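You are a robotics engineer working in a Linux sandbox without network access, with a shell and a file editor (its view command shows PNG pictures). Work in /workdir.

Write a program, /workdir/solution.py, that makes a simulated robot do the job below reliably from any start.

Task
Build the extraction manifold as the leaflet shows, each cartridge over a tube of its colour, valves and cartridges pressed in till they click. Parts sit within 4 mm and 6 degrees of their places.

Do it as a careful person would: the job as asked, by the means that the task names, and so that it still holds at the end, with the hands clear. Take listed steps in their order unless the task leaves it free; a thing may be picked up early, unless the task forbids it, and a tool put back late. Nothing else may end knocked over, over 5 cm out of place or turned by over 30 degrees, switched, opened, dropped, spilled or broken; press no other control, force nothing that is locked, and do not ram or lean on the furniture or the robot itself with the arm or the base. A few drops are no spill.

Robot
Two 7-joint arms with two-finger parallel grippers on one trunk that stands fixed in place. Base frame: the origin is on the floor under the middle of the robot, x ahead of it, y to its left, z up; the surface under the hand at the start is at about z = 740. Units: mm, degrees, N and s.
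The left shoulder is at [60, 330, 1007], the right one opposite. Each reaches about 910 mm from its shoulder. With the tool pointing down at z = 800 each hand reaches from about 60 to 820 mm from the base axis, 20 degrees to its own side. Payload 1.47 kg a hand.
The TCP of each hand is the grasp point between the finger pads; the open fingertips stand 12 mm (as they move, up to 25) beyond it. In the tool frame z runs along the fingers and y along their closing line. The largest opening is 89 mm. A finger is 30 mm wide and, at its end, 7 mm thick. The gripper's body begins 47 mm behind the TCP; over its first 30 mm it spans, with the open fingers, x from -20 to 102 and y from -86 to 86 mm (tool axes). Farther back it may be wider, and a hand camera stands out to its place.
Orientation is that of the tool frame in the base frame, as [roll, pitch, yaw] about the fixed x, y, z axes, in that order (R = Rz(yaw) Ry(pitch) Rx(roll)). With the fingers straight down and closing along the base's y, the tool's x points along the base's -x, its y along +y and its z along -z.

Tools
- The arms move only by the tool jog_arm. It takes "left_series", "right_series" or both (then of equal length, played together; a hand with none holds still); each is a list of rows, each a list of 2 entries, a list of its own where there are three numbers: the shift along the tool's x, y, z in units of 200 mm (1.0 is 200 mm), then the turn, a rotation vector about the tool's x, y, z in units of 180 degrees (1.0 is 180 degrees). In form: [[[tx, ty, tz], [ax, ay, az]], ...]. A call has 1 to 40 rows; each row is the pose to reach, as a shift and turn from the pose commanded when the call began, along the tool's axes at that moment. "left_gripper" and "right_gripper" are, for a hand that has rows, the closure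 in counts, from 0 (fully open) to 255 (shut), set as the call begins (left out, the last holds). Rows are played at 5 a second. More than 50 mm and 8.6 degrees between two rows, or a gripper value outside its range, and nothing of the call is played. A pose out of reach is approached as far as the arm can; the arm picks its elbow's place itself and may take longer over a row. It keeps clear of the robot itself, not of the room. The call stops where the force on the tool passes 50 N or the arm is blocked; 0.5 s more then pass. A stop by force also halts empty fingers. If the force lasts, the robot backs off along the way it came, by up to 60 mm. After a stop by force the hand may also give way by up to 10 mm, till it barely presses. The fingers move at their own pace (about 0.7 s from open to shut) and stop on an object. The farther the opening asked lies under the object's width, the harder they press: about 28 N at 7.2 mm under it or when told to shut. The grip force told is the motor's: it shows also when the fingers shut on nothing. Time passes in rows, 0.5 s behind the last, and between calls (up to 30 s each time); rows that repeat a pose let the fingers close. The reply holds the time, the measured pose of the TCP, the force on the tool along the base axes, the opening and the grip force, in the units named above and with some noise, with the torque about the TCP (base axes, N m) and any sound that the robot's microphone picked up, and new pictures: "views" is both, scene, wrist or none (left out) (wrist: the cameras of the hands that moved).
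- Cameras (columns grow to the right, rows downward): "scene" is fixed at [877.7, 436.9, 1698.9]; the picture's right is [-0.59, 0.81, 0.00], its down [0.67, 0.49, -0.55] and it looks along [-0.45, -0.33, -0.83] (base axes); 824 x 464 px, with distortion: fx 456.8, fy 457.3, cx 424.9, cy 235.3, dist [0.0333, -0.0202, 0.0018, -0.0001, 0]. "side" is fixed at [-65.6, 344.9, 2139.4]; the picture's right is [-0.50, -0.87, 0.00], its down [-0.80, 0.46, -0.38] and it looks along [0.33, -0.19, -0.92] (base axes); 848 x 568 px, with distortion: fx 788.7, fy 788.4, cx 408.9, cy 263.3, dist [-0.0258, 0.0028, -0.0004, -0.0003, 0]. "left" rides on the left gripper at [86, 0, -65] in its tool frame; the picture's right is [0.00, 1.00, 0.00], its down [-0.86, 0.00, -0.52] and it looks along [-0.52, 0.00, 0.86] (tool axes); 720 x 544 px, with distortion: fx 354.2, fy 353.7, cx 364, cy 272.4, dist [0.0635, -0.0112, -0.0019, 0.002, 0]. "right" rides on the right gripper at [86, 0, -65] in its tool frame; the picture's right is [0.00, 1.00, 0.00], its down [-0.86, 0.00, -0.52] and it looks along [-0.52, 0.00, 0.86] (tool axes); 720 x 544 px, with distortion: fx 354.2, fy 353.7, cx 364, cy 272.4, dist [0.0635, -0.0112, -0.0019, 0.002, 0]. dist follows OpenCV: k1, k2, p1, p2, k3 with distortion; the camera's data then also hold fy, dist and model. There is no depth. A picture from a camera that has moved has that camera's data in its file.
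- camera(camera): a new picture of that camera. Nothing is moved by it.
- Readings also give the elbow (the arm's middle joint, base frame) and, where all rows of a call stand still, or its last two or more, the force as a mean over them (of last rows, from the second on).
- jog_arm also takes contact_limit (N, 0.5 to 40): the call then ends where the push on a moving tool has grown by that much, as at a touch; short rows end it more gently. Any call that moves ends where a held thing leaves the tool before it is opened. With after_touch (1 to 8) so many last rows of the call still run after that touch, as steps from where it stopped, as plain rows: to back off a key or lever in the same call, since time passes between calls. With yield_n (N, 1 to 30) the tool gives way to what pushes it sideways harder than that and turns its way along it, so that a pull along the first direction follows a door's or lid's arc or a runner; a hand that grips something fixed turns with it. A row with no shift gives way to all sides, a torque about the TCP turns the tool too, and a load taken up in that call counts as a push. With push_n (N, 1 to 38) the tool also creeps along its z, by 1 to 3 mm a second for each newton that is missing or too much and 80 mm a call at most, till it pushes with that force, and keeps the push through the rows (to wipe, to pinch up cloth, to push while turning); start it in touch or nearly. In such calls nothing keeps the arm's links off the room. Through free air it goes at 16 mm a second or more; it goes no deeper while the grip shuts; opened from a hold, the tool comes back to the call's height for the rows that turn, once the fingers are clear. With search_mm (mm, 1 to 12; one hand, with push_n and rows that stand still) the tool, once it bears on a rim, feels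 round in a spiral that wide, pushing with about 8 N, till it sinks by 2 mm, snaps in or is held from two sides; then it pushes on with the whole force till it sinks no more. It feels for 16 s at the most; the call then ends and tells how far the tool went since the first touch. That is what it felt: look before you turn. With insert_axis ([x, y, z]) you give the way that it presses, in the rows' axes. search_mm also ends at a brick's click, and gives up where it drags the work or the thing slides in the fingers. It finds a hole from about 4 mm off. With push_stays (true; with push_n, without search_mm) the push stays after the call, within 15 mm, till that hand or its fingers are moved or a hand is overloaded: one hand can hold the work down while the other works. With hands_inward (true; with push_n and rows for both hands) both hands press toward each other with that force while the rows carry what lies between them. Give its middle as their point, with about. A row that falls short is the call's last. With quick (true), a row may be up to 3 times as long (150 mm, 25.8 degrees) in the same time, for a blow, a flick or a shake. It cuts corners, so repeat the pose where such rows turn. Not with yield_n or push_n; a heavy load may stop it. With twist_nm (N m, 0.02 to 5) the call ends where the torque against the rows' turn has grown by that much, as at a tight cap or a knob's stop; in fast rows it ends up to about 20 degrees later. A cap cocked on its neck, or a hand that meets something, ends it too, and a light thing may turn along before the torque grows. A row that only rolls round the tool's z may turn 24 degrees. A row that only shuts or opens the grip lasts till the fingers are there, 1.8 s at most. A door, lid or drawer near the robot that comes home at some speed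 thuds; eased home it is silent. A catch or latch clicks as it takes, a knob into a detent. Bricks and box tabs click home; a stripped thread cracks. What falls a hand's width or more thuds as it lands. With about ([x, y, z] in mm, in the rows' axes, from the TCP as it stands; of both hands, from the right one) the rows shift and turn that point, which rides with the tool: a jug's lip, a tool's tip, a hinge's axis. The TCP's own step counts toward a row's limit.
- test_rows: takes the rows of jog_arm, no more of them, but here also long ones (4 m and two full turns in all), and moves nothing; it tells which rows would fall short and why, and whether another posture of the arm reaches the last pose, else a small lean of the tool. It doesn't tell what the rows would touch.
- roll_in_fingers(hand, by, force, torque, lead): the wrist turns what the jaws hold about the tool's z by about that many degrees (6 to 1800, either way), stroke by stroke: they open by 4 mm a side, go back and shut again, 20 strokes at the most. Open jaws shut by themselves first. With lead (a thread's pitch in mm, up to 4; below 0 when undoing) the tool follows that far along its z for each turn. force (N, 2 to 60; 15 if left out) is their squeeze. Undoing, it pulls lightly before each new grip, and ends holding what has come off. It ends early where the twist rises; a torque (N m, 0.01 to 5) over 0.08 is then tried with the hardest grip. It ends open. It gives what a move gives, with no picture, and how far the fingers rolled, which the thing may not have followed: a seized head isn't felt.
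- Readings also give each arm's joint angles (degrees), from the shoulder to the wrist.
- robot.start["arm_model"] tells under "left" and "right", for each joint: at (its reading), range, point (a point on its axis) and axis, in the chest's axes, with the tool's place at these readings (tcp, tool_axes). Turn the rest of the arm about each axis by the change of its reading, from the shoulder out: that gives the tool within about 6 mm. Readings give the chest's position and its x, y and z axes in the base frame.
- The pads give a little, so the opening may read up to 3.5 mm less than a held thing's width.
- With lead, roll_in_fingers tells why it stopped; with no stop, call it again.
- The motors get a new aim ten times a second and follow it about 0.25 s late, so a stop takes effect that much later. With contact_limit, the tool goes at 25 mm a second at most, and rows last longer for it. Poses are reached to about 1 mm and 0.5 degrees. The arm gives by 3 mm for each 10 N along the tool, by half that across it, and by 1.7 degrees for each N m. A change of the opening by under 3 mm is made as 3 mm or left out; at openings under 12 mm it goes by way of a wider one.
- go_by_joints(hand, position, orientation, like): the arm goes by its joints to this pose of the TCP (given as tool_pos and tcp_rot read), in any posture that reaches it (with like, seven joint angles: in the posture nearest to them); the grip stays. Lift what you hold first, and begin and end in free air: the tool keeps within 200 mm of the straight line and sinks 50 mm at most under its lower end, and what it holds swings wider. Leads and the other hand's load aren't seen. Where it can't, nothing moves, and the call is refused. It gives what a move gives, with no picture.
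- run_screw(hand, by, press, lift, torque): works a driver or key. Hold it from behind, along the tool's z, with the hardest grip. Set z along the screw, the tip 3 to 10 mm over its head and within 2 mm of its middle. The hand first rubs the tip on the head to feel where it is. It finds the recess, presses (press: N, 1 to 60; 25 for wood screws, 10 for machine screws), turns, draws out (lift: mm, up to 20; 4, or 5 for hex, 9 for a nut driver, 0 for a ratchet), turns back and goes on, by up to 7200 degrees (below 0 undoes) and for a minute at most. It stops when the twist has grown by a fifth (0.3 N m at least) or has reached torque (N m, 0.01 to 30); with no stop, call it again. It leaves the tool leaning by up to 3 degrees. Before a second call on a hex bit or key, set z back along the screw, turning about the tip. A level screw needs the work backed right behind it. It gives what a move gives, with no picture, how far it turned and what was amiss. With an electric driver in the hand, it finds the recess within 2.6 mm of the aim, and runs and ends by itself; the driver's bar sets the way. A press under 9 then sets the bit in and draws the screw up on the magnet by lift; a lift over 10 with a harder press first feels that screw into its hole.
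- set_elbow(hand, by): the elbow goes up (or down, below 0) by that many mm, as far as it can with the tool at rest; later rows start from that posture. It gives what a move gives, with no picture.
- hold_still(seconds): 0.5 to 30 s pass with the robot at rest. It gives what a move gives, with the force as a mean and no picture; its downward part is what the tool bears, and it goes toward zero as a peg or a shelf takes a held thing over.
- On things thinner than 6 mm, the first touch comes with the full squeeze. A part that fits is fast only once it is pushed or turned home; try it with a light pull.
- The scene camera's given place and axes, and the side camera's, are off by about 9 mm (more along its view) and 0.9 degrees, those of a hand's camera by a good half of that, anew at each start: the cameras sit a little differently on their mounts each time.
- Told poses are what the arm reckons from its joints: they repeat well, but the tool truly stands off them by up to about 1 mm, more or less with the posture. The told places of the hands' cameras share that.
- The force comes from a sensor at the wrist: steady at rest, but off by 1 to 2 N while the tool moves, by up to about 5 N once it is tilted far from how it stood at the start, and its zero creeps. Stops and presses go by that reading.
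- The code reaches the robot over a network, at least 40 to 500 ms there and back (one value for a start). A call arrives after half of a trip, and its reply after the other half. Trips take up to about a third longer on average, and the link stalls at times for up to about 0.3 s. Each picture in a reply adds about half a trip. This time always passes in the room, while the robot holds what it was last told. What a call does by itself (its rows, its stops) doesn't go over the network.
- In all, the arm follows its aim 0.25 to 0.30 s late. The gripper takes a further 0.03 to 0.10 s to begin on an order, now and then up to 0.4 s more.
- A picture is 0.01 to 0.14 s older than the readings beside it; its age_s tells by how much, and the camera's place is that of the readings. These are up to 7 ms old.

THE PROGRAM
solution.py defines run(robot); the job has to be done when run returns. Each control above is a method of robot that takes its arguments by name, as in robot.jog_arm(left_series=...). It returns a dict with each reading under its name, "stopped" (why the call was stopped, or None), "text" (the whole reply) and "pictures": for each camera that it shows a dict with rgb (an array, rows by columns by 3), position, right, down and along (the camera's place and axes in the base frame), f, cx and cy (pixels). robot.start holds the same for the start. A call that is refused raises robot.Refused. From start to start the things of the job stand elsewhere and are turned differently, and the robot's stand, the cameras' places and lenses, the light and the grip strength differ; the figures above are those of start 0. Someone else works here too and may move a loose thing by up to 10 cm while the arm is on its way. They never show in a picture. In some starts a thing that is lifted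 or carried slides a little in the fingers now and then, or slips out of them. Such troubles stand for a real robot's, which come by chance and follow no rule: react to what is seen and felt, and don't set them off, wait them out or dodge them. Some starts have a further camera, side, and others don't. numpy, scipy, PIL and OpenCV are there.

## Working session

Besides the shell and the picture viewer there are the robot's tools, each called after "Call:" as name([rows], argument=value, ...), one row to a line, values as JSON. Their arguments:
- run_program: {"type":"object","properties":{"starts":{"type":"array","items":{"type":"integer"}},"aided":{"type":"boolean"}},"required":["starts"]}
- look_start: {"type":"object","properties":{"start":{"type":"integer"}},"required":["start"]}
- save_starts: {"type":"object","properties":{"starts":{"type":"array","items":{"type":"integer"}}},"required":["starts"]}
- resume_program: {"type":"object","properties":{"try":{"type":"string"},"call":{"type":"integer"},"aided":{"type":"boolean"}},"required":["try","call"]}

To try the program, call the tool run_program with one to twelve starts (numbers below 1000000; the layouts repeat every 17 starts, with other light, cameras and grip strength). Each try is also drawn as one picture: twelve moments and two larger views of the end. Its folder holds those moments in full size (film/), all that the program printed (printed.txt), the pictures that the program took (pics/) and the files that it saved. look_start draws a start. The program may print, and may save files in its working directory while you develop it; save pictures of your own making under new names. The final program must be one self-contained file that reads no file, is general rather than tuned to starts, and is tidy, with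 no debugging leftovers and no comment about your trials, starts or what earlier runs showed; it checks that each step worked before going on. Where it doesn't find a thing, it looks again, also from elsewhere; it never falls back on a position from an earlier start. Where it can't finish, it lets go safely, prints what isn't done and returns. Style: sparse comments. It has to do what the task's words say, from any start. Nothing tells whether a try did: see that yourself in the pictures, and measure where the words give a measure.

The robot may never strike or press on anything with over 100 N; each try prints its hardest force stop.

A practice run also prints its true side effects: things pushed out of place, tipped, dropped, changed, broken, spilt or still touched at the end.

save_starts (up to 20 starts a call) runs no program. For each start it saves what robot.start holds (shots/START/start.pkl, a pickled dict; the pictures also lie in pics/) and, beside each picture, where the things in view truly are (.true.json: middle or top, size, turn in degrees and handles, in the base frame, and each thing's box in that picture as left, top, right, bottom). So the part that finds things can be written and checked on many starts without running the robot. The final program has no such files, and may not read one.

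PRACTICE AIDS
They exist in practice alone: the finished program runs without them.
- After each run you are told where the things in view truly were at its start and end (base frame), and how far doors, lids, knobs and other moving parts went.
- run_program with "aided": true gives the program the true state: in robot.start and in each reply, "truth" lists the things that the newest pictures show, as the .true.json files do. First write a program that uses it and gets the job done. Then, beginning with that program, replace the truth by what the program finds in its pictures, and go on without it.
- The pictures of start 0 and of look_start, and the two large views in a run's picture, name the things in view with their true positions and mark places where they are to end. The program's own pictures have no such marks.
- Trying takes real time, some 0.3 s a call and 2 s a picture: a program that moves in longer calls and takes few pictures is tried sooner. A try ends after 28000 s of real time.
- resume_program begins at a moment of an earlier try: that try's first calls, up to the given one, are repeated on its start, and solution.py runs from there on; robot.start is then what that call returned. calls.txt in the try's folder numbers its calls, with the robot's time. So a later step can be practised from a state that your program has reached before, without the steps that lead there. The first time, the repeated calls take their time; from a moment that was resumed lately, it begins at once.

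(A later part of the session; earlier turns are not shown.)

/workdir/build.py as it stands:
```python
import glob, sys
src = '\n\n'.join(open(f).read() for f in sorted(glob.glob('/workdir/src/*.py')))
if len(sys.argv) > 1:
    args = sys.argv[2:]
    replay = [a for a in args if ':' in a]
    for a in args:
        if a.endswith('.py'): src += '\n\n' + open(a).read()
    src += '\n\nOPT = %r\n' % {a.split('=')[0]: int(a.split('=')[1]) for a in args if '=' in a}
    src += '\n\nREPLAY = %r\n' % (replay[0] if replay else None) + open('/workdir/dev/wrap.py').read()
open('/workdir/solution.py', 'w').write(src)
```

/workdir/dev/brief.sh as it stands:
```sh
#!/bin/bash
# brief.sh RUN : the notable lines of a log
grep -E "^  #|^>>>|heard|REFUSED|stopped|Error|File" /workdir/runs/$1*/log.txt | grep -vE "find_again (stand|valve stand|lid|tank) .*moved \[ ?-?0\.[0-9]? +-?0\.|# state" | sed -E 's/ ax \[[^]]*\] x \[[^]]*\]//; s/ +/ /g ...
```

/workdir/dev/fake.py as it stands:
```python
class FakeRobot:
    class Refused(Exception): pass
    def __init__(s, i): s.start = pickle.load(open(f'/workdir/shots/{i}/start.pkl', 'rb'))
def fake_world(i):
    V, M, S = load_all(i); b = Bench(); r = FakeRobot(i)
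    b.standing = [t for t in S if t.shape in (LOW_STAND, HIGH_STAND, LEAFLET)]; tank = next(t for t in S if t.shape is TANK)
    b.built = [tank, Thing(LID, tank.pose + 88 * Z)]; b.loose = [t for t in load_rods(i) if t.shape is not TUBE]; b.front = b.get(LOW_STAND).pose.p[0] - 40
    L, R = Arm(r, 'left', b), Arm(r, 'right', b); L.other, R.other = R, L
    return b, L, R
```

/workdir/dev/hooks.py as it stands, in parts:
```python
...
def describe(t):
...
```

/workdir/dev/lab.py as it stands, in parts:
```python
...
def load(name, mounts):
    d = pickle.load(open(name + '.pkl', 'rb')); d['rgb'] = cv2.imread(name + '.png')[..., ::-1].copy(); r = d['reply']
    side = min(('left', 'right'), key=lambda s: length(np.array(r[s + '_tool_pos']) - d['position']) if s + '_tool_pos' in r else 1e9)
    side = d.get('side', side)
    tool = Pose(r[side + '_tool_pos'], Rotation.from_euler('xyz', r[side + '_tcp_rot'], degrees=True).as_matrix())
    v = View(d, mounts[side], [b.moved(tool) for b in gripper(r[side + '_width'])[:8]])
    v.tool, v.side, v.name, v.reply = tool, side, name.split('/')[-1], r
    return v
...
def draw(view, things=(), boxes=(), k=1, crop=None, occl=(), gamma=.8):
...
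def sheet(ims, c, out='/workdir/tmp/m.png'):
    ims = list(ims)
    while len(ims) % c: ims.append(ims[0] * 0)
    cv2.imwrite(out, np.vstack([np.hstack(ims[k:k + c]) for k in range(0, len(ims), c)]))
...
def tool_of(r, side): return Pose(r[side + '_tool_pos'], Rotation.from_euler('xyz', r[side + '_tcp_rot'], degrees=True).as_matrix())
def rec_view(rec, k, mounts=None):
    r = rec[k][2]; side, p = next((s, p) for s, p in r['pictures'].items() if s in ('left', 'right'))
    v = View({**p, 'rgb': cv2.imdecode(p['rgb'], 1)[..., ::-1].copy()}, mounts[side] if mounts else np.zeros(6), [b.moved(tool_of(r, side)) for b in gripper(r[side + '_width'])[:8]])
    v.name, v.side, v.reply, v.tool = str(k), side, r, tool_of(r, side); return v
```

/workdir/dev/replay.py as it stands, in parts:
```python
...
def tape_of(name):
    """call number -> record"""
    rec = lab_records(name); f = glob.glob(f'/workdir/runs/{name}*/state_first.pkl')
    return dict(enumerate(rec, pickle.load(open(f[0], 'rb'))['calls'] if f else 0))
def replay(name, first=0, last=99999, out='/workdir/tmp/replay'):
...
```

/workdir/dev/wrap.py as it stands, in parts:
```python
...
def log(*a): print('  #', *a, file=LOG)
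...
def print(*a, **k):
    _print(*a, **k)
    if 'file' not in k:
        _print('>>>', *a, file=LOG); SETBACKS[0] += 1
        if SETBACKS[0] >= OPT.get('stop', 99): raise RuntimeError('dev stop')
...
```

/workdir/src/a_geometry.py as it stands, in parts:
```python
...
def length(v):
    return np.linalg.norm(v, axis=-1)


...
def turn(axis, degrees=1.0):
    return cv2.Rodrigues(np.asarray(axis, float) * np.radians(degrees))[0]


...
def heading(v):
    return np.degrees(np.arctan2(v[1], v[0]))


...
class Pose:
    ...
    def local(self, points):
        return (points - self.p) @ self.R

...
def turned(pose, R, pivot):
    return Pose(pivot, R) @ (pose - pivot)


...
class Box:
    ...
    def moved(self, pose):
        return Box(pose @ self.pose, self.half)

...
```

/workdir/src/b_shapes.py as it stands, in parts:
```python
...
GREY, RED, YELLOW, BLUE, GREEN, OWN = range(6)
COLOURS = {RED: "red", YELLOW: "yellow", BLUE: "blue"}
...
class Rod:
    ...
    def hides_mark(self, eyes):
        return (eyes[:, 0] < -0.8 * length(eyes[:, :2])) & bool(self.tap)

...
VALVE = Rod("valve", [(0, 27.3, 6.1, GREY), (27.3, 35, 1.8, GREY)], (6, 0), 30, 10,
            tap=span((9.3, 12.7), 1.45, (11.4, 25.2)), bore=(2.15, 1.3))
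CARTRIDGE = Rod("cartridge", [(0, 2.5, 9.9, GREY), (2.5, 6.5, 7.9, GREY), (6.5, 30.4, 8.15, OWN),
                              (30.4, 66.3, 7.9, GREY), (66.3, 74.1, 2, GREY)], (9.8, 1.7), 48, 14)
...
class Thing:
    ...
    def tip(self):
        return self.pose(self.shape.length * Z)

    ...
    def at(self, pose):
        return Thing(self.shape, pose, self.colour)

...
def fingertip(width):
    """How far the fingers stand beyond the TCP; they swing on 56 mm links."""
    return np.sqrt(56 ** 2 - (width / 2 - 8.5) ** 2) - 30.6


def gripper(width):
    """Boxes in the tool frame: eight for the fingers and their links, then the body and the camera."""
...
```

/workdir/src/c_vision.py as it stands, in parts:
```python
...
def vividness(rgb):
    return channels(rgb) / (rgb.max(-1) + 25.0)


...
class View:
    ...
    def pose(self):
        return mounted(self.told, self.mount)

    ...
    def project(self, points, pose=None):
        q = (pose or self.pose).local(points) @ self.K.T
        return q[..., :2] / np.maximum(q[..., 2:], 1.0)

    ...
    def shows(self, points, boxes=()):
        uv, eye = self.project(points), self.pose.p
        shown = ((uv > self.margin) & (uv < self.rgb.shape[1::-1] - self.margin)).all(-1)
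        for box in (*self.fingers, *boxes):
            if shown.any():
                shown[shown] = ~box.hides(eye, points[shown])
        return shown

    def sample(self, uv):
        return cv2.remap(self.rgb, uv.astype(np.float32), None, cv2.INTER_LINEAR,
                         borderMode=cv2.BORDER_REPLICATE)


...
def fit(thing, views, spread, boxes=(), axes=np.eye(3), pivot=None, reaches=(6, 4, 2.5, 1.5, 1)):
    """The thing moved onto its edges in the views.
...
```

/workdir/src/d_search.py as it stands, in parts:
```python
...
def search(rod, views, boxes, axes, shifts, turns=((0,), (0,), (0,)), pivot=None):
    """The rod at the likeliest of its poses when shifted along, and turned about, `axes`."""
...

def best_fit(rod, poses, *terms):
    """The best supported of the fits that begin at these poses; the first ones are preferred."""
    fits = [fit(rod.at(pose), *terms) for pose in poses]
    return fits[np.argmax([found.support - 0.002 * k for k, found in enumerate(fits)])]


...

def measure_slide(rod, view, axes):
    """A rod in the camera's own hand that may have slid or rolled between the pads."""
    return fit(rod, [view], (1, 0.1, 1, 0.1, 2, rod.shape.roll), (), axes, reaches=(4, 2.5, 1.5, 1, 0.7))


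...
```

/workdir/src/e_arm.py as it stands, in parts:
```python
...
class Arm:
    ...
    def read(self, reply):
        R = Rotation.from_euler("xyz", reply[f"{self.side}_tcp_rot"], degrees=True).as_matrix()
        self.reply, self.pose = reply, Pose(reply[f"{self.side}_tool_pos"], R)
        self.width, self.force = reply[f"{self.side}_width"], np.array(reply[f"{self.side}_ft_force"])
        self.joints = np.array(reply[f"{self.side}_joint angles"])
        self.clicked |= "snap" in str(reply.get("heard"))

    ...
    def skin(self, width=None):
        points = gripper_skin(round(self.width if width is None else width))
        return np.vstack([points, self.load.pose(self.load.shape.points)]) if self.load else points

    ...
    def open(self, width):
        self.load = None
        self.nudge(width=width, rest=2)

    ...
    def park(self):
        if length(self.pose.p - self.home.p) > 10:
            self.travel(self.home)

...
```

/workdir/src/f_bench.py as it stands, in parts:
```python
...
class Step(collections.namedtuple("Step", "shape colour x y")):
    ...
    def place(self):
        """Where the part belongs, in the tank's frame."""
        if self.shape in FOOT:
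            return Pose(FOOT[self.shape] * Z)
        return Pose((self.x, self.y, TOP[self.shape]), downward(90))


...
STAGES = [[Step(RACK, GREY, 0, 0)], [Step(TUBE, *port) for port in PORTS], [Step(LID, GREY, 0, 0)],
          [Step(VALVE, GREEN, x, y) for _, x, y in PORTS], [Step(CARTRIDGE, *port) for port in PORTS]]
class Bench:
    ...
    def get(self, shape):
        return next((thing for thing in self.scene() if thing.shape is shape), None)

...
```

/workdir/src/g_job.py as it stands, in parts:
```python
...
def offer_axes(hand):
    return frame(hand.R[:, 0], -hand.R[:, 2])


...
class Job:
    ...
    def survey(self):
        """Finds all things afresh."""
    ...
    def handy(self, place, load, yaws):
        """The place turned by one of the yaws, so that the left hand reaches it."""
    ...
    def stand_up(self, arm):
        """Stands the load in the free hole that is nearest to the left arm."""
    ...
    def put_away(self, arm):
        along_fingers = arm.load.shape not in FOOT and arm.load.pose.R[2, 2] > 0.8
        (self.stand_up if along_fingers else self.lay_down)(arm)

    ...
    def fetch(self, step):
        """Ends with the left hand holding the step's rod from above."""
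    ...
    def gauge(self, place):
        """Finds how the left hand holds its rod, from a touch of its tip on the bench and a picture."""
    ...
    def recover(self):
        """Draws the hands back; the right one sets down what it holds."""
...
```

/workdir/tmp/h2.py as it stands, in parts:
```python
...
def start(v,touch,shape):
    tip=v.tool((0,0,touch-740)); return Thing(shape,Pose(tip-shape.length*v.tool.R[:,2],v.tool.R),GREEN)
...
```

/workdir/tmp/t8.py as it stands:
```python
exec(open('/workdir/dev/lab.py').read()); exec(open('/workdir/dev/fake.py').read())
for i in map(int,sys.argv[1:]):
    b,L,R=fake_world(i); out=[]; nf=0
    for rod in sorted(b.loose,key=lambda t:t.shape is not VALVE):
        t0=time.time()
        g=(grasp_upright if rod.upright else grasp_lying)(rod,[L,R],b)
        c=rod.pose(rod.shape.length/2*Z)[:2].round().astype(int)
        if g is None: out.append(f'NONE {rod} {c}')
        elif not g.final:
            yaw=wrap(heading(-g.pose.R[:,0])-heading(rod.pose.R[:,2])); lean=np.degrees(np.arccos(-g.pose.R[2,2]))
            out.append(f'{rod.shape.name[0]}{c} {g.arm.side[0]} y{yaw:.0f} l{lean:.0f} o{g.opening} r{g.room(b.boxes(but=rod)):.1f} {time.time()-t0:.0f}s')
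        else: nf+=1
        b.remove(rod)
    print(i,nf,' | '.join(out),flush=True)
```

```bash
cd /workdir && sed -i 's/b.built = \[tank, Thing(LID, tank.pose + 88 \* Z)\]/b.tank = tank; b.parts = {STAGES[2][0]: Thing(LID, tank.pose + 88 * Z)}/' dev/fake.py && (python3 tmp/t8.py 0 1 2 3 4 5 6 7 8 > tmp/a.txt & python3 tmp/t8.py 9 10 11 12 13 14 15 16 > tmp/b.txt; wait; cat tmp/a.txt tmp/b.txt)
```

```text
0 7 v[391 -88] r y90 l0 o45 r6.4 0s | v[ 502 -170] r y0 l0 o26 r4.5 0s | c[ 760 -123] r y90 l15 o84 r10.0 1s | c[409 146] l y0 l0 o26 r10.0 0s | c[477  63] l y0 l0 o26 r3.0 0s
1 5 v[658 235] l y0 l0 o26 r3.0 0s | v[435   8] l y90 l0 o45 r6.8 0s | c[322 139] l y90 l15 o85 r8.2 0s | c[ 779 -138] r y0 l15 o26 r10.0 0s | c[657  54] l y0 l0 o26 r10.0 0s | c[498  65] l y90 l15 o84 r4.4 2s | c[ 495 -340] r y0 l0 o26 r10.0 0s
2 11 c[386 -26] r y106 l0 o85 r3.8 1s
3 7 v[ 415 -271] r y0 l0 o28 r10.0 0s | v[ 320 -188] r y0 l0 o26 r10.0 0s | v[624 147] l y0 l0 o26 r10.0 0s | v[536 242] l y0 l0 o26 r6.7 0s | c[640 236] l y0 l0 o26 r10.0 0s
4 6 v[ 431 -208] r y0 l0 o26 r10.0 0s | v[427 -40] r y98 l0 o46 r5.3 1s | v[527 269] l y0 l0 o26 r10.0 0s | c[671 138] l y0 l0 o26 r10.0 0s | c[504 346] l y0 l0 o26 r10.0 0s | c[634 293] l y0 l0 o26 r10.0 0s
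5 4 v[ 481 -101] r y82 l0 o46 r4.0 0s | v[477  41] l y106 l15 o46 r3.7 4s | v[437 171] l y0 l0 o28 r4.7 0s | v[686 201] l y0 l0 o28 r4.1 0s | v[717 353] l y0 l0 o26 r10.0 0s | c[645 322] l y0 l0 o26 r10.0 0s | c[606 109] l y90 l0 o84 r10.0 0s | c[650 244] l y0 l0 o26 r10.0 0s
6 5 v[ 356 -140] r y0 l0 o28 r10.0 0s | v[350 211] l y0 l15 o26 r4.0 0s | c[706 160] l y0 l0 o26 r10.0 0s | c[350 142] l y0 l15 o26 r9.4 0s | c[614 186] l y0 l0 o26 r10.0 0s | c[463  79] l y0 l0 o26 r4.8 0s | c[708 262] l y0 l0 o26 r10.0 0s
7 5 v[484  22] l y-32 l0 o35 r3.1 6s | v[465 310] l y0 l0 o26 r9.8 0s | v[414 232] l y0 l0 o26 r7.6 0s | v[ 482 -152] r y106 l0 o46 r4.3 1s | v[754  73] l y0 l15 o26 r8.8 0s | c[801 -67] r y0 l30 o26 r10.0 2s | c[ 780 -156] r y0 l15 o26 r10.0 0s
8 5 v[ 394 -159] r y90 l0 o45 r3.3 1s | v[477   6] r y0 l0 o26 r3.0 0s | v[368 106] l y172 l15 o28 r5.1 0s | v[426  35] l y0 l0 o28 r10.0 0s | c[732 -67] r y-8 l15 o31 r4.5 1s | c[ 786 -116] r y90 l15 o84 r10.0 1s | c[668 193] l y0 l0 o26 r10.0 0s
9 7 v[578 177] l y0 l0 o28 r10.0 0s | v[678  38] l y0 l0 o26 r3.8 0s | v[ 392 -110] r y0 l0 o28 r3.8 0s | c[393  22] l y106 l0 o84 r5.2 1s | c[229   2] l y0 l0 o26 r10.0 0s
10 7 v[673 -24] r y98 l0 o46 r6.5 0s | v[550 -51] r y-8 l0 o28 r3.4 0s | c[539  24] l y90 l0 o84 r3.7 1s | c[449  54] l y82 l0 o85 r4.2 0s | c[753 -18] r y0 l15 o26 r10.0 1s
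11 8 v[383   5] r y-32 l0 o30 r1.9 6s | v[380 365] l y0 l0 o26 r10.0 0s | c[ 360 -176] r y0 l0 o26 r10.0 0s | c[507 107] l y98 l0 o85 r5.1 0s
12 6 v[ 473 -326] r y0 l0 o28 r3.4 0s | v[439  36] l y0 l15 o28 r5.3 0s | c[ 591 -293] r y82 l0 o85 r6.1 0s | c[745 -11] l y-180 l15 o26 r4.5 1s | c[ 796 -325] r y0 l15 o26 r10.0 0s | c[ 833 -137] r y90 l30 o84 r9.0 1s
13 6 v[ 269 -251] l y0 l0 o28 r10.0 0s | v[297  14] l y0 l0 o26 r3.7 0s | v[367 196] l y8 l0 o30 r10.0 0s | v[ 542 -296] r y82 l0 o46 r6.1 0s | c[ 437 -318] r y0 l0 o26 r10.0 0s | c[ 492 -138] r y98 l0 o85 r2.1 1s
14 6 v[ 485 -158] r y-16 l0 o27 r2.9 1s | c[730  69] l y0 l15 o26 r7.5 1s | c[ 792 -103] r y-180 l15 o26 r10.0 1s | c[741 -76] r y-8 l15 o31 r4.2 1s | c[491  79] l y90 l0 o84 r10.0 0s | c[712 -12] r y0 l15 o26 r3.4 0s
15 7 v[676 265] l y-180 l0 o28 r6.8 0s | v[433 -44] r y114 l15 o40 r1.3 7s | c[ 455 -140] r y98 l0 o85 r4.7 0s | c[683  29] l y0 l0 o26 r5.9 0s | c[793 -96] r y90 l30 o85 r10.0 2s
16 6 v[407  16] l y8 l15 o30 r4.7 0s | v[657 138] l y0 l0 o26 r10.0 0s | v[508  14] r y-8 l0 o28 r4.4 0s | v[ 432 -174] r y114 l0 o45 r4.4 4s | c[ 560 -188] r y98 l0 o85 r1.7 2s | c[ 767 -146] r y90 l15 o85 r10.0 1s
```

```bash
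cd /workdir && cat > dev/probe_hold.py <<'EOF'
def run(robot):
    job = Job(robot); L, R = job.arms; b = job.bench
    job.survey()
    choose = job.choose
    def once(step, key):
        job.choose = lambda step: sorted(choose(step), key=key)
        job.fetch(step)
        job.gauge(job.handy(step.place(), Pose(L.load.pose.p), (0,) if step.shape.tap else (0, 180)))
        job.stand_up(L)
        log('stood', describe(b.loose[-1]))
    c0 = np.array(next((t['centre'] for t in robot.start['truth'] if 'cart' in t['name']), (0, 0, 0)))
    for step, key in ((STAGES[3][0], lambda r: 0), (STAGES[4][0], lambda r: length(r.pose(37 * Z) - c0)), (STAGES[4][2], lambda r: 0), (STAGES[3][0], lambda r: -r.upright)):
        try: once(step, key)
        except Setback as e:
            print('Setback', e); job.recover()
            if L.load: job.put_away(L)
    L.park()
EOF
python3 build.py dev dev/probe_hold.py
```

```text
(no output)
```

Call:
run_program(starts=[17,19,33], aided=true)

```text
start 17: the program ran to its end; ended at 415 s after 172 calls; force stops 0; side effects: none; picture: runs/028_start17/film.png
truly, at the start (base frame, mm): manifold tank middle [531.0, 285.0, 796.0], turned -168.0 degrees; collection rack middle [472.0, 479.0, 788.0], turned -167.0 degrees; manifold lid middle [319.0, 297.0, 770.0], turned 115.0 degrees; red collection tube middle [555.0, -110.0, 787.0], turned 90.0 degrees; yellow collection tube middle [555.0, 10.0, 787.0], turned 90.0 degrees; blue collection tube middle [555.0, -190.0, 787.0], turned 90.0 degrees; red collection tube middle [555.0, -30.0, 787.0], turned 90.0 degrees; yellow collection tube middle [555.0, -150.0, 787.0], turned 90.0 degrees; blue collection tube middle [555.0, -70.0, 787.0], turned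 90.0 degrees; slip valve middle [502.0, -168.0, 748.0], turned -95.0 degrees; slip valve middle [340.0, 156.0, 748.0], turned 22.0 degrees; slip valve middle [389.0, -88.0, 748.0], turned 0.0 degrees; slip valve middle [266.0, -121.0, 748.0], turned 54.0 degrees; slip valve middle [492.0, 150.0, 748.0], turned -24.0 degrees; slip valve middle [438.0, -270.0, 748.0], turned -109.0 degrees; red sorbent cartridge middle [581.0, 137.0, 749.0], turned -25.0 degrees
truly, at the end (base frame, mm): manifold tank middle [531.0, 285.0, 796.0], turned -168.0 degrees; collection rack middle [472.0, 479.0, 788.0], turned -167.0 degrees; manifold lid middle [319.0, 297.0, 770.0], turned 115.0 degrees; red collection tube middle [555.0, -110.0, 787.0], turned 90.0 degrees; yellow collection tube middle [555.0, 10.0, 787.0], turned 90.0 degrees; blue collection tube middle [555.0, -190.0, 787.0], turned 90.0 degrees; red collection tube middle [555.0, -30.0, 787.0], turned 90.0 degrees; yellow collection tube middle [555.0, -150.0, 787.0], turned 90.0 degrees; blue collection tube middle [555.0, -70.0, 787.0], turned 90.0 degrees; slip valve middle [502.0, -168.0, 748.0], turned -95.0 degrees; slip valve middle [340.0, 156.0, 748.0], turned 22.0 degrees; slip valve middle [389.0, -88.0, 748.0], turned 0.0 degrees; slip valve middle [266.0, -121.0, 748.0], turned 54.0 degrees; slip valve middle [492.0, 150.0, 748.0], turned -24.0 degrees; slip valve middle [333.0, 13.0, 770.0], turned -139.0 degrees; red sorbent cartridge middle [444.0, 10.0, 785.0], turned -39.0 degrees
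                                                                                                                                                            ^^^^^^^^^^
TypeError: The numpy boolean negative, the `-` operator, is not supported, use the `~` operator or the logical_not function instead.

calls 172 real 477 cpu 41

start 19: the program ran to its end; ended at 365 s after 166 calls; force stops 0; side effects: none; picture: runs/028_start19/film.png
truly, at the start (base frame, mm): manifold tank middle [540.0, 250.0, 796.0], turned 93.0 degrees; collection rack middle [544.0, 433.0, 788.0], turned 174.0 degrees; manifold lid middle [316.0, 296.0, 770.0], turned 169.0 degrees; red collection tube middle [535.0, -51.0, 787.0], turned 90.0 degrees; yellow collection tube middle [535.0, 69.0, 787.0], turned 90.0 degrees; blue collection tube middle [536.0, -131.0, 787.0], turned 90.0 degrees; red collection tube middle [535.0, 29.0, 787.0], turned 90.0 degrees; yellow collection tube middle [536.0, -91.0, 787.0], turned 90.0 degrees; blue collection tube middle [535.0, -11.0, 787.0], turned 90.0 degrees; slip valve middle [260.0, 94.0, 748.0], turned 87.0 degrees; slip valve middle [260.0, -68.0, 745.0], turned 123.0 degrees; slip valve middle [459.0, -247.0, 748.0], turned -146.0 degrees; slip valve middle [654.0, -147.0, 745.0], turned -98.0 degrees; slip valve middle [613.0, -40.0, 748.0], turned -58.0 degrees; slip valve middle [353.0, -224.0, 745.0], turned 21.0 degrees; red sorbent cartridge middle [605.0, -224.0, 749.0], turned -102.0 degrees
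truly, at the end (base frame, mm): manifold tank middle [540.0, 250.0, 796.0], turned 93.0 degrees; collection rack middle [544.0, 433.0, 788.0], turned 174.0 degrees; manifold lid middle [316.0, 296.0, 770.0], turned 169.0 degrees; red collection tube middle [535.0, -51.0, 787.0], turned 90.0 degrees; yellow collection tube middle [535.0, 69.0, 787.0], turned 90.0 degrees; blue collection tube middle [536.0, -131.0, 787.0], turned 90.0 degrees; red collection tube middle [535.0, 29.0, 787.0], turned 90.0 degrees; yellow collection tube middle [536.0, -91.0, 787.0], turned 90.0 degrees; blue collection tube middle [535.0, -11.0, 787.0], turned 90.0 degrees; slip valve middle [260.0, 94.0, 748.0], turned 87.0 degrees; slip valve middle [260.0, -68.0, 745.0], turned 123.0 degrees; slip valve middle [348.0, 51.0, 769.0], turned -123.0 degrees; slip valve middle [654.0, -147.0, 745.0], turned -98.0 degrees; slip valve middle [613.0, -40.0, 748.0], turned -58.0 degrees; slip valve middle [353.0, -224.0, 745.0], turned 21.0 degrees; red sorbent cartridge middle [445.0, 61.0, 785.0], turned -48.0 degrees
                                                                                                                                                            ^^^^^^^^^^
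TypeError: The numpy boolean negative, the `-` operator, is not supported, use the `~` operator or the logical_not function instead.

calls 166 real 437 cpu 38

start 33: the program ran to its end; ended at 351 s after 150 calls; force stops 0; side effects: none; picture: runs/028_start33/film.png
truly, at the start (base frame, mm): manifold tank middle [444.0, 159.0, 796.0], turned -148.0 degrees; collection rack middle [589.0, 346.0, 788.0], turned -171.0 degrees; manifold lid middle [389.0, 454.0, 770.0], turned -46.0 degrees; red collection tube middle [605.0, -160.0, 787.0], turned 90.0 degrees; yellow collection tube middle [605.0, -40.0, 787.0], turned 90.0 degrees; blue collection tube middle [605.0, -240.0, 787.0], turned 90.0 degrees; red collection tube middle [605.0, -80.0, 787.0], turned 90.0 degrees; yellow collection tube middle [605.0, -200.0, 787.0], turned 90.0 degrees; blue collection tube middle [605.0, -120.0, 787.0], turned 90.0 degrees; slip valve middle [317.0, -10.0, 745.0], turned 54.0 degrees; slip valve middle [307.0, -187.0, 745.0], turned 144.0 degrees; slip valve middle [654.0, 138.0, 748.0], turned -18.0 degrees; slip valve middle [409.0, 17.0, 748.0], turned -151.0 degrees; slip valve middle [510.0, 15.0, 748.0], turned -149.0 degrees; slip valve middle [429.0, -173.0, 745.0], turned 157.0 degrees; red sorbent cartridge middle [643.0, 49.0, 749.0], turned 45.0 degrees
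truly, at the end (base frame, mm): manifold tank middle [444.0, 159.0, 796.0], turned -148.0 degrees; collection rack middle [589.0, 346.0, 788.0], turned -171.0 degrees; manifold lid middle [389.0, 454.0, 770.0], turned -46.0 degrees; red collection tube middle [605.0, -160.0, 787.0], turned 90.0 degrees; yellow collection tube middle [605.0, -40.0, 787.0], turned 90.0 degrees; blue collection tube middle [605.0, -240.0, 787.0], turned 90.0 degrees; red collection tube middle [605.0, -80.0, 787.0], turned 90.0 degrees; yellow collection tube middle [605.0, -200.0, 787.0], turned 90.0 degrees; blue collection tube middle [605.0, -120.0, 787.0], turned 90.0 degrees; slip valve middle [317.0, -10.0, 745.0], turned 54.0 degrees; slip valve middle [307.0, -187.0, 745.0], turned 144.0 degrees; slip valve middle [565.0, 51.0, 749.0], turned -19.0 degrees; slip valve middle [409.0, 17.0, 748.0], turned -151.0 degrees; slip valve middle [510.0, 15.0, 748.0], turned -149.0 degrees; slip valve middle [429.0, -173.0, 745.0], turned 157.0 degrees; red sorbent cartridge middle [495.0, -40.0, 785.0], turned -40.0 degrees
Setback the stand is not to be seen
                                                                                                                                                            ^^^^^^^^^^
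TypeError: The numpy boolean negative, the `-` operator, is not supported, use the `~` operator or the logical_not function instead.

calls 150 real 389 cpu 40
```

```bash
cd /workdir; for r in 028_start17 028_start19 028_start33; do echo == $r; dev/brief.sh $r 190; done
```

```text
== 028_start17
calibrate 36 [5.19, 1.2, -5.66, 0.93, 0.49, -0.65]
calibrate 47 [4.77, -0.45, 3.67, 0.11, 0.54, 0.55]
survey valve stand[336, -90]0.95 stand[446, -90]0.75 stand[556, -90]0.69 lid[319, 297]1.00 rack[472, 479]0.83 leaflet[706, 236]0.83 valve[392, -70]0.94 valve[520, -172]0.93 blue cartridge[63
grasp_for valve right final True open 32 yaw 180 lean 0 room 10.0
inspect_rod valve [ 438.6 -270.2 748.4] TRUE err [ 0.6 -0.2 0.4] yaw -109.0 tilt 90 sup 0.90/202
grasp_for valve right final True open 32 yaw -180 lean 0 room 10.0
measure_offered valve [ 395.9 -284.6 932.8] TRUE err [ 0.9 4.4 -3.2] yaw -7.0 tilt 46 sup 0.71/130 shift [ 0.7 2.1 -1.1] roll -159 tilt [4.6 2.1]
measure_held valve [640.5 530. 782.7] TRUE err [3.5 2. 0.7] yaw 24.0 tilt 4 sup 0.62/65 tipshift [-0.6 3.1 0. ] roll 83.0 tilt [-0.6 5.3]
stood valve [331.5 6.3 769.1] TRUE err [-1.5 -6.7 -0.9] yaw -139.0 tilt 0 sup 0.00/0.0
grasp_for red cartridge right final True open 32 yaw -180 lean 0 room 10.0
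inspect_rod red cartridge [581.6 136.8 749.3] TRUE err [ 0.6 -0.2 0.3] yaw -25.0 tilt 88 sup 0.88/276
grasp_for red cartridge right final True open 32 yaw -180 lean 0 room 10.0
measure_offered red cartridge [ 395. -289.4 936.8] TRUE err [-1. 0.6 0.8] yaw -89.0 tilt 43 sup 0.96/177 shift [ 0.2 0.6 -1.3] roll 0 tilt [-1.9 0. ]
measure_held red cartridge [594.8 151.7 800.7] TRUE err [-0.2 0.7 -0.3] yaw -78.0 tilt 0 sup 0.74/122 tipshift [-0.8 -0.2 0. ] roll -0.3 tilt [0.8 0.1]
stood red cartridge [444.6 10. 784.8] TRUE err [ 0.6 0. -0.2] yaw -39.0 tilt 0 sup 0.00/0.0
grasp_for blue cartridge left final False open 26 yaw 0 lean 0 room 10.0
inspect_rod blue cartridge [408.4 146.3 749.3] sup 0.96/277
grasp_for blue cartridge left final False open 26 yaw 0 lean 0 room 10.0
grasp_for blue cartridge right final True open 32 yaw -180 lean 0 room 10.0
inspect_rod blue cartridge [422.7 131.1 749.2] sup 0.93/278
grasp_for blue cartridge right final True open 32 yaw -180 lean 0 room 10.0
measure_offered blue cartridge [ 394.9 -289. 934.9] sup 0.95/181 shift [-3.3 1.3 -0.1] roll 0 tilt [0.6 0.1]
measure_held blue cartridge [596.3 153.1 802. ] sup 0.73/121 tipshift [-0.8 -0.5 0.1] roll -0.1 tilt [ 0.6 -0.3]
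find_again stand [443.8 -89.9 736.1] yaw 90.1 sup 0.69/124 moved [-1. -0.1 -1.7]
stood blue cartridge [444.1 -30.6 785.1] sup 0.00/0.0
 File "solution.py", line 1829, in run
 File "solution.py", line 1725, in run
 File "solution.py", line 1719, in once
 File "solution.py", line 1448, in fetch
 File "solution.py", line 1718, in <lambda>
 File "solution.py", line 1724, in <lambda>
TypeError: The numpy boolean negative, the `-` operator, is not supported, use the `~` operator or the logical_not function instead.
== 028_start19
calibrate 36 [2.43, -1.69, -10.46, -0.43, 0.24, -0.51]
calibrate 47 [-1.49, 1.94, 4.66, -0.26, -0.27, 0.19]
survey valve stand[335, -39]0.94 stand[445, -39]0.81 stand[535, -31]0.71 lid[316, 297]0.96 rack[545, 434]0.92 leaflet[704, 109]0.75 yellow cartridge[376, -62]0.94 yellow cartridge[258, -12]0
grasp_for valve right final True open 32 yaw -180 lean 0 room 10.0
inspect_rod valve [ 458.7 -247.2 748.1] TRUE err [-0.3 -0.2 0.1] yaw -146.0 tilt 90 sup 0.92/196
grasp_for valve right final True open 32 yaw -180 lean 0 room 10.0
measure_offered valve [ 436.8 -245.5 934.5] TRUE err [ 2.8 5.5 -4.5] yaw -5.0 tilt 45 sup 0.69/133 shift [ 3. 0.5 -0.8] roll -177 tilt [-0.1 -0.4]
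measure_held valve [371.6 454. 782.8] TRUE err [-0.4 5. 0.8] yaw -91.0 tilt 1 sup 0.28/63 tipshift [-2.3 -3.6 0. ] roll -72.9 tilt [ 6.4 -7.9]
find_again valve stand [335.9 -39.8 740.7] yaw 89.9 sup 0.74/89 moved [ 1. -0.8 0.6]
stood valve [341.1 60.9 774.1] TRUE err [-6.9 9.9 5.1] yaw -123.0 tilt 90 sup 0.00/0.0
grasp_for red cartridge right final True open 32 yaw -180 lean 0 room 10.0
inspect_rod red cartridge [ 604.8 -223.7 748.7] TRUE err [-0.2 0.3 -0.3] yaw -102.0 tilt 88 sup 0.90/285
grasp_for red cartridge right final True open 32 yaw -180 lean 0 room 10.0
measure_offered red cartridge [ 516.4 -230.1 935.5] TRUE err [1.4 0.9 0.5] yaw -106.0 tilt 43 sup 0.94/181 shift [ 0.6 -2.1 0.8] roll -0 tilt [-2. -0.]
measure_held red cartridge [373.9 450.7 801.1] TRUE err [-0.1 0.7 0.1] yaw -9.0 tilt 0 sup 0.82/121 tipshift [-0.4 0.2 0.1] roll 0.0 tilt [ 0.2 -0.3]
stood red cartridge [446.2 60.8 784.8] TRUE err [ 1.2 -0.2 -0.2] yaw -48.0 tilt 0 sup 0.00/0.0
grasp_for blue cartridge right final True open 32 yaw 180 lean 0 room 10.0
find_again valve stand [335.5 -36.6 741.1] yaw 90.1 sup 0.87/135 moved [-0.4 3.3 0.4]
inspect_rod blue cartridge [262. 152.4 748.9] sup 0.96/280
grasp_for blue cartridge right final True open 32 yaw -180 lean 0 room 10.0
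measure_offered blue cartridge [ 516.5 -229.4 936.9] sup 0.94/185 shift [-0.3 -3.1 -0.8] roll 0 tilt [-1. 0.1]
measure_held blue cartridge [373.3 449.8 801.9] sup 0.80/123 tipshift [-1.4 0.3 0.1] roll -0.3 tilt [-0.5 -0.1]
stood blue cartridge [445.6 20.9 784.7] sup 0.00/0.0
 File "solution.py", line 1829, in run
 File "solution.py", line 1725, in run
 File "solution.py", line 1719, in once
 File "solution.py", line 1448, in fetch
 File "solution.py", line 1718, in <lambda>
 File "solution.py", line 1724, in <lambda>
TypeError: The numpy boolean negative, the `-` operator, is not supported, use the `~` operator or the logical_not function instead.
== 028_start33
calibrate 35 [3.03, 0.84, -8.7, 0.07, 0.08, -0.6]
calibrate 46 [-9.07, -3.83, -1.2, -0.06, 0.12, 0.27]
survey valve stand[385, -140]0.95 stand[495, -140]0.74 stand[605, -140]0.74 lid[389, 454]0.97 rack[589, 347]0.83 leaflet[745, 194]0.82 valve[329, -24]0.92 valve[320, -176]0.92 blue cartridge
grasp_for valve left final False open 26 yaw 0 lean 0 room 10.0
inspect_rod valve [654.7 138.3 749.2] TRUE err [0.7 0.3 1.2] yaw -18.0 tilt 90 sup 0.86/197
grasp_for valve left final False open 26 yaw 0 lean 0 room 10.0
grasp_for valve right final True open 32 yaw -180 lean 0 room 10.0
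find_again None
>>> Setback the stand is not to be seen
grasp_for red cartridge right final True open 32 yaw 180 lean 0 room 10.0
inspect_rod red cartridge [642.4 48. 748.6] TRUE err [-0.6 -1. -0.4] yaw 45.0 tilt 88 sup 0.90/289
grasp_for red cartridge right final True open 32 yaw -180 lean 0 room 10.0
74 fetch>hand_over>travel REFUSED it found no way there; nothing moved
measure_offered red cartridge [ 405.5 -348.9 935.6] TRUE err [0.5 0.1 0.6] yaw -90.0 tilt 43 sup 0.97/179 shift [ 0.6 -0.1 -0.1] roll -0 tilt [-2. -0.2]
measure_held red cartridge [344.8 291.1 802.2] TRUE err [-0.2 1.1 0.2] yaw -59.0 tilt 0 sup 0.79/122 tipshift [-1.4 -0.2 0.1] roll -0.2 tilt [0.3 0. ]
stood red cartridge [495.4 -39.4 785.1] TRUE err [0.4 0.6 0.1] yaw -40.0 tilt 0 sup 0.00/0.0
grasp_for blue cartridge right final False open 84 yaw 90 lean 15 room 10.0
inspect_rod blue cartridge [ 766.1 -146.3 748.9] sup 0.94/279
grasp_for blue cartridge right final False open 84 yaw 90 lean 15 room 10.0
grasp_for blue cartridge right final True open 32 yaw 180 lean 0 room 10.0
inspect_rod blue cartridge [ 708.7 -206.3 748.7] sup 0.96/279
grasp_for blue cartridge right final True open 32 yaw -180 lean 0 room 10.0
measure_offered blue cartridge [ 445.6 -329.7 936.5] sup 0.96/179 shift [-0.2 -0.5 -0.7] roll 0 tilt [-1.5 -0.3]
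measure_held blue cartridge [344.2 291.6 801.9] sup 0.79/122 tipshift [-1.2 0.2 0.1] roll 0.3 tilt [0.6 0.3]
stood blue cartridge [494.8 -79.5 785.1] sup 0.00/0.0
 File "solution.py", line 1829, in run
 File "solution.py", line 1725, in run
 File "solution.py", line 1719, in once
 File "solution.py", line 1448, in fetch
 File "solution.py", line 1718, in <lambda>
 File "solution.py", line 1724, in <lambda>
TypeError: The numpy boolean negative, the `-` operator, is not supported, use the `~` operator or the logical_not function instead.
```

```bash
cd /workdir && cat > dev/capture.py <<'EOF'
"""capture(run, names, last) -> list of (name, call, args, result) by replaying a tape with the src that the run used"""
def run_views(run, pattern):
    import re
    txt = open(glob.glob(f'/workdir/runs/{run}*/log.txt')[0]).read()
    return [int(m.group(1)) for m in re.finditer(r'^(\d+) \S*' + pattern + r' ', txt, re.M)]
def run_mounts(run):
    import re
    f = sorted(glob.glob(f'/workdir/runs/{run}*/state*.pkl'))
    if f: return dict(zip(('left', 'right'), pickle.load(open(f[0], 'rb'))['mounts']))
    txt = open(glob.glob(f'/workdir/runs/{run}*/log.txt')[0]).read()
    return dict(zip(('left', 'right'), (np.array(eval(m)) for m in re.findall(r'calibrate \d+ (\[.*\])', txt))))
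def true_of(r, name, p):
    ts = [t for t in r.get('truth', []) if name in t['name']]
    return min(ts, key=lambda t: length(np.array(t['centre']) - p)) if ts else None
EOF
echo "exec(open('/workdir/dev/capture.py').read())" >> dev/replay.py
cat > tmp/h6.py <<'EOF'
exec(open('/workdir/dev/replay.py').read())
ims=[]
for run in ('028_start17','028_start19'):
    T=tape_of(run); M=run_mounts(run); ks=run_views(run,'hand_over>look')[:2]+run_views(run,'gauge>look')[:1]
    for k in ks:
        v=rec_view(T,k,M); r=T[k][2]
        c=tool_of(r,'right')((0,0,18)) if k!=ks[-1] else v.tool((0,0,30))
        ims.append(draw(v,[],k=4,crop=(c,480),gamma=1)); print(k,r['right_width'],r['left_width'])
sheet(ims,3)
EOF
python3 tmp/h6.py
```

```text
54 12.0 88.8
56 12.0 88.8
69 35.6 11.6
56 11.5 89.0
58 11.5 89.0
71 35.2 11.2
```

View /workdir/tmp/m.png

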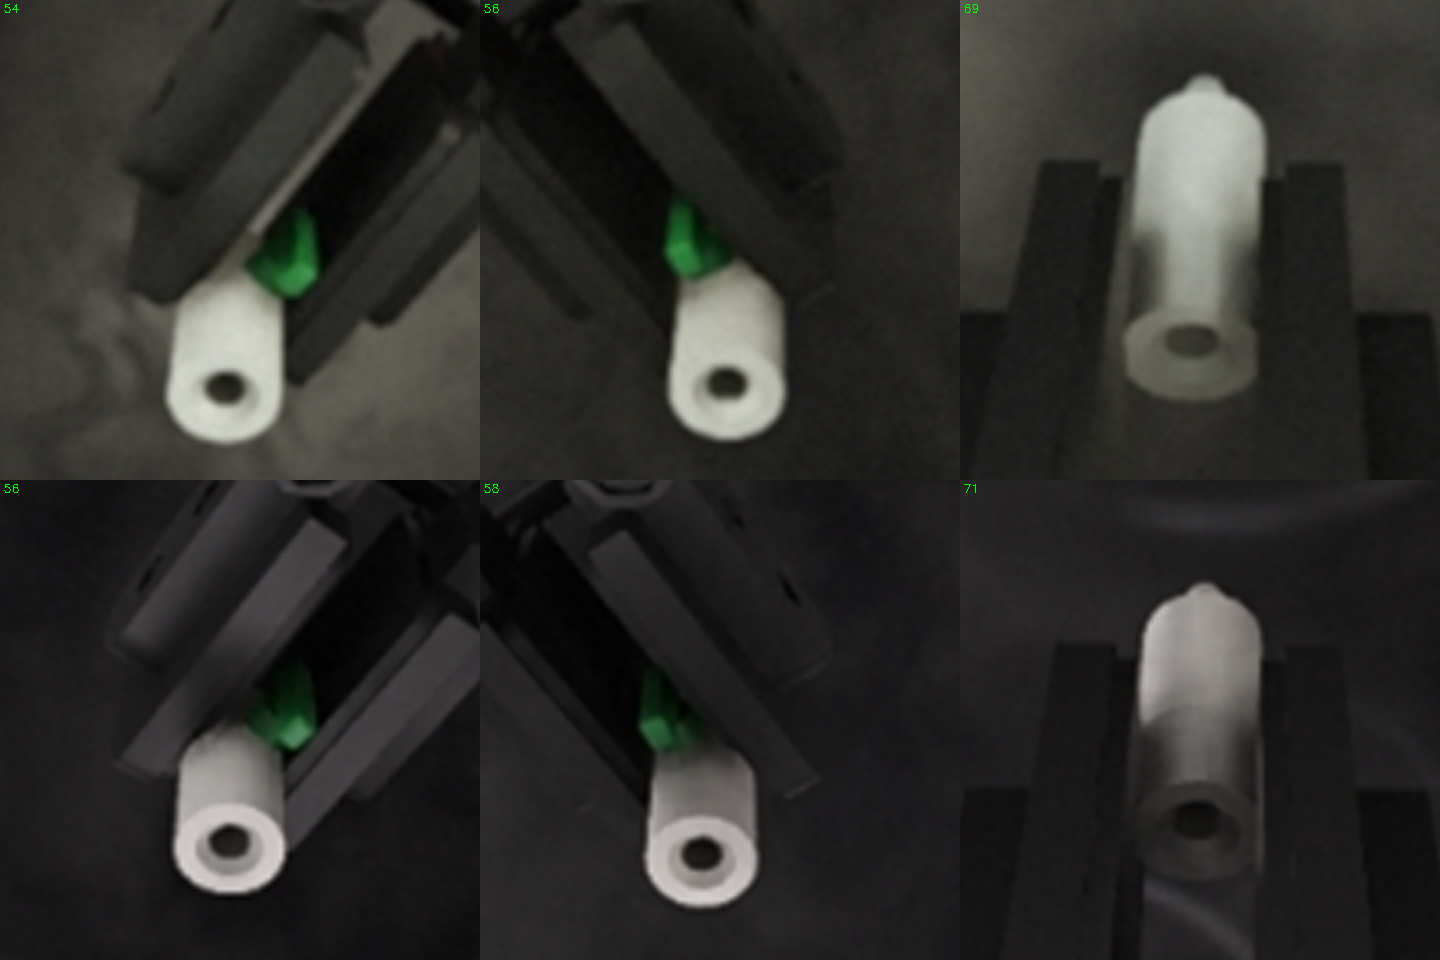

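```bash
cd /workdir && python3 - <<'EOF'
s=open('src/d_search.py').read()
a=s.index('def best_fit('); b=s.index('def measure_slide(')
s=s[:a]+'''def turn_to_tap(rod, views, boxes):
    """The rod turned about its axis to where the views show its tap."""
    if not rod.shape.tap:
        return rod
    poses, scores = [rod.pose @ Pose(R=turn(Z, roll)) for roll in range(0, 360, 5)], 0.0
    points = np.array([pose(rod.shape.tap.skin(2)) for pose in poses])
    for view in views:
        shown = view.shows(points, boxes) & ~rod.shape.hides_mark(np.array([[pose.local(view.pose.p)] for pose in poses])[:, 0])[:, None]
        green = np.clip(vividness(view.sample(view.project(points)))[GREEN], 0, 0.25)
        scores = scores + (shown * (green - 0.05)).sum(1)
    return rod.at(poses[scores.argmax()])


def best_fit(rod, guesses, views, spread, boxes, axes):
    """The best supported of the fits that begin at the guesses, which are pairs of a cost and a pose."""
    def fitted(pose):
        return fit(rod.at(pose), views, (*spread, rod.shape.roll), boxes, axes, pose(rod.shape.length * Z), (3, 2, 1.5, 1, 0.7))

    best = max(((cost, fitted(pose)) for cost, pose in guesses), key=lambda pair: pair[1].support - pair[0])[1]
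    return fitted(turn_to_tap(best, views, boxes).pose) if rod.shape.tap else best


def slides(rod, axes, grip, tilts, shifts):
    """Ways in which a rod may have turned about the closing line and shifted between the pads."""
    for tilt, shift in itertools.product(tilts, itertools.product(*shifts)):
        yield 0.005 * (abs(tilt) + length(shift)), turned(rod.pose, turn(axes[:, 1], tilt), grip) + axes @ shift


def measure_offered(rod, views, boxes, axes):
    """A rod in the other hand; `axes` are toward that hand, along its closing line and along the rod."""
    steps, near = np.arange(-10, 11, 2), (0, -2.5, 2.5)
    rod = search(turn_to_tap(rod, views, boxes), views, boxes, axes, (steps, (-3, 0, 3), steps))
    guesses = slides(rod, axes, rod.pose(rod.shape.across * Z), (0, -8, 8), (near, (0,), near))
    return best_fit(rod, guesses, views, (3, 2, 3, 1, 1.5), boxes, axes)


def measure_held(rod, view, axes):
    """A rod that hangs in the camera's own hand, with the height of its tip known."""
    rod = turn_to_tap(rod, [view], ())
    guesses = slides(rod, axes, rod.pose.p, range(-16, 17, 4), ((0, -2.5, 2.5, -5, 5), (0,), (0,)))
    guesses = [(cost, pose + (rod.tip[2] - rod.at(pose).tip[2]) * Z) for cost, pose in guesses]
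    return best_fit(rod, guesses, [view], (3, 1, 0.2, 1.5, 3), (), axes)


'''+s[b:]
s=s.replace("~rod.shape.hides_mark(np.array([[pose.local(view.pose.p)] for pose in poses])[:, 0])[:, None]","~rod.shape.hides_mark(eyes)[:, None]")
s=s.replace("        shown = view.shows(points, boxes) & ~rod.shape.hides_mark(eyes)","        eyes = np.array([pose.local(view.pose.p) for pose in poses])\n        shown = view.shows(points, boxes) & ~rod.shape.hides_mark(eyes)")
open('src/d_search.py','w').write(s)
EOF
cat > tmp/h7.py <<'EOF'
exec(open('/workdir/dev/replay.py').read())
import re
ims=[]; ims2=[]
for run in sys.argv[1:]:
    T=tape_of(run); M=run_mounts(run if run!='023' else '025'); txt=open(glob.glob(f'/workdir/runs/{run}*/log.txt')[0]).read()
    def kind(tag,k):
        m=re.search(r'\n%d [^\n]*\n(?:  #[^\n]*\n)*?  # %s (\w+)'%(k,tag),txt); w=m.group(1)
        return (VALVE,GREEN) if w=='valve' else (CARTRIDGE,{v:k for k,v in COLOURS.items()}[w])
    def cen(f): return f.pose((3.5,0,17.5) if f.shape is VALVE else (0,0,37))
    def tru(r,f):
        tr=true_of(r,f.shape.name,cen(f)); return (cen(f)-tr['centre'],tr['tilt']) if tr and length(cen(f)-tr['centre'])<20 else ''
    ks=run_views(run,'hand_over>look')
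    for k0,k in zip(ks[::2],ks[1::2]) if run!='023' else ():
        shape,colour=kind('measure_offered',k); r=T[k][2]; hand=tool_of(r,'right'); axes=offer_axes(hand)
        views=[rec_view(T,j,M) for j in (k0,k)]; boxes=[b.moved(hand) for b in gripper(r['right_width'])]
        rod=Thing(shape,Pose(hand((-shape.across,0,fingertip(14)+1.2-shape.rest[0])),axes@turn(Z,45)),colour); t0=time.time()
        f=measure_offered(rod,views,boxes,axes)
        print(run,k,f,'%.1fs'%(time.time()-t0),'shift',(f.pose.p-rod.pose.p)@axes,'tilt',np.degrees(f.pose.R[:,2]@axes)[:2],'roll',heading(f.pose.R[:,0]@axes).round(),'sup %.2f'%f.support,*tru(r,f))
        ims.append(draw(views[0],[f],k=3,crop=(f.pose(12*Z),300),occl=boxes))
    for k in run_views(run,'gauge>look'):
        shape,colour=kind('measure_held',k); r=T[k][2]; v=rec_view(T,k,M); touch=T[k-2][2]['left_tool_pos'][2]
        rod=Thing(shape,Pose(v.tool((0,0,touch-740-shape.length)),v.tool.R),colour); t0=time.time()
        f=measure_held(rod,v,v.tool.R)
        print(run,k,'HELD',f,'%.1fs'%(time.time()-t0),'tip',v.tool.local(f.tip),'tilt',np.degrees(f.pose.R[:,2]@v.tool.R)[:2],'roll',heading(f.pose.R[:,0]@v.tool.R).round(),'sup %.2f'%f.support,*tru(r,f))
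        ims2.append(draw(v,[f],k=3 if shape is VALVE else 2,crop=(f.pose(shape.length*.4*Z),300)))
sheet(ims+ims2,6)
EOF
python3 tmp/h7.py 023 025 028_start17 028_start19 028_start33
```

```text
023 236 HELD valve 0.4s tip [ 4.73 -0.44 51.72] tilt [12.19 -1.44] roll -12.0 sup 0.82 [ 0.92 -1.74 -0.77] 11
023 288 HELD valve 0.4s tip [ 3.62  0.05 52.52] tilt [8.74 0.29] roll -19.0 sup 0.83 [ 0.52 -1.5  -0.33] 8
023 332 HELD valve 0.5s tip [ 2.07  0.15 52.04] tilt [8.07 0.1 ] roll 2.0 sup 0.86 [ 0.8  -1.44  0.06] 7
025 396 valve 0.8s shift [ 1.89 -0.01 -1.34] tilt [ 0.71 -0.06] roll 9.0 sup 0.74 [-0.6   0.53  1.72] 46
025 461 valve 0.9s shift [ 1.05 -0.19 -2.1 ] tilt [-0.74 -0.62] roll 9.0 sup 0.74 [-0.33  0.41  1.9 ] 45
025 527 valve 0.8s shift [ 0.48  1.33 -0.88] tilt [-0.79 -0.54] roll -115.0 sup 0.76 [-0.65 -0.08  1.07] 45
025 409 HELD valve 0.5s tip [ 1.86  0.99 51.86] tilt [7.05 1.25] roll 2.0 sup 0.82 [ 0.55 -0.75  0.44] 7
025 474 HELD valve 0.4s tip [ 0.98  0.64 51.44] tilt [7.09 0.76] roll 0.0 sup 0.84 [ 0.62 -1.54  0.05] 6
025 540 HELD valve 0.4s tip [ 2.09 -2.37 54.04] tilt [ 5.24 -3.93] roll -0.0 sup 0.86 [ 0.16 -1.82 -0.24] 6
028_start17 56 valve 0.8s shift [-0.11  0.22 -0.66] tilt [1.14 0.45] roll 10.0 sup 0.75 [-0.45  0.51  1.16] 46
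028_start17 103 red cartridge 0.8s shift [ 1.16  0.68 -1.31] tilt [-1.7   0.09] roll 45.0 sup 0.85 [-1.03  0.64  1.14] 43
028_start17 152 blue cartridge 0.9s shift [-2.16  0.45 -0.29] tilt [0.6  0.17] roll 45.0 sup 0.91
028_start17 69 HELD valve 0.5s tip [ 2.41 -0.28 50.87] tilt [4.25 0.05] roll 94.0 sup 0.86 [1.99 2.43 0.49] 4
028_start17 116 HELD red cartridge 0.5s tip [-1.22  0.23 86.54] tilt [0.77 0.05] roll -0.0 sup 0.73 [-0.12  0.73 -0.23] 0
028_start17 165 HELD blue cartridge 0.5s tip [-0.75 -0.33 85.86] tilt [ 0.6  -0.26] roll 0.0 sup 0.74
028_start19 58 valve 0.9s shift [ 3.17 -1.71 -0.77] tilt [ 0.28 -0.34] roll 8.0 sup 0.75 [2.11 0.5  0.42] 45
028_start19 111 red cartridge 0.9s shift [ 0.79 -1.41 -0.1 ] tilt [-1.94 -0.09] roll 45.0 sup 0.89 [1.39 0.84 0.6 ] 43
028_start19 146 blue cartridge 0.9s shift [ 1.14 -1.81 -1.88] tilt [-0.78  0.  ] roll 45.0 sup 0.93
028_start19 71 HELD valve 0.4s tip [-0.6  -0.06 50.47] tilt [-1.22 -0.09] roll 84.0 sup 0.86 [ 3.73 -2.78  0.5 ] 1
028_start19 124 HELD red cartridge 0.5s tip [-0.61 -0.41 85.66] tilt [ 0.09 -0.28] roll 0.0 sup 0.82 [-0.11  0.64  0.14] 0
028_start19 159 HELD blue cartridge 0.5s tip [-1.16 -0.08 85.15] tilt [-0.49 -0.04] roll -0.0 sup 0.80
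028_start33 81 red cartridge 0.8s shift [-0.08 -0.11 -0.69] tilt [-1.87 -0.19] roll 45.0 sup 0.97 [0.5  0.14 0.83] 43
028_start33 130 blue cartridge 0.8s shift [ 0.82 -0.19 -0.77] tilt [-1.55 -0.15] roll 45.0 sup 0.94
028_start33 94 HELD red cartridge 0.5s tip [-1.64 -0.37 86.65] tilt [0.25 0.03] roll -0.0 sup 0.79 [-0.26  1.17  0.25] 0
028_start33 143 HELD blue cartridge 0.5s tip [-1.24  0.67 86.84] tilt [0.66 0.32] roll -0.0 sup 0.80
```

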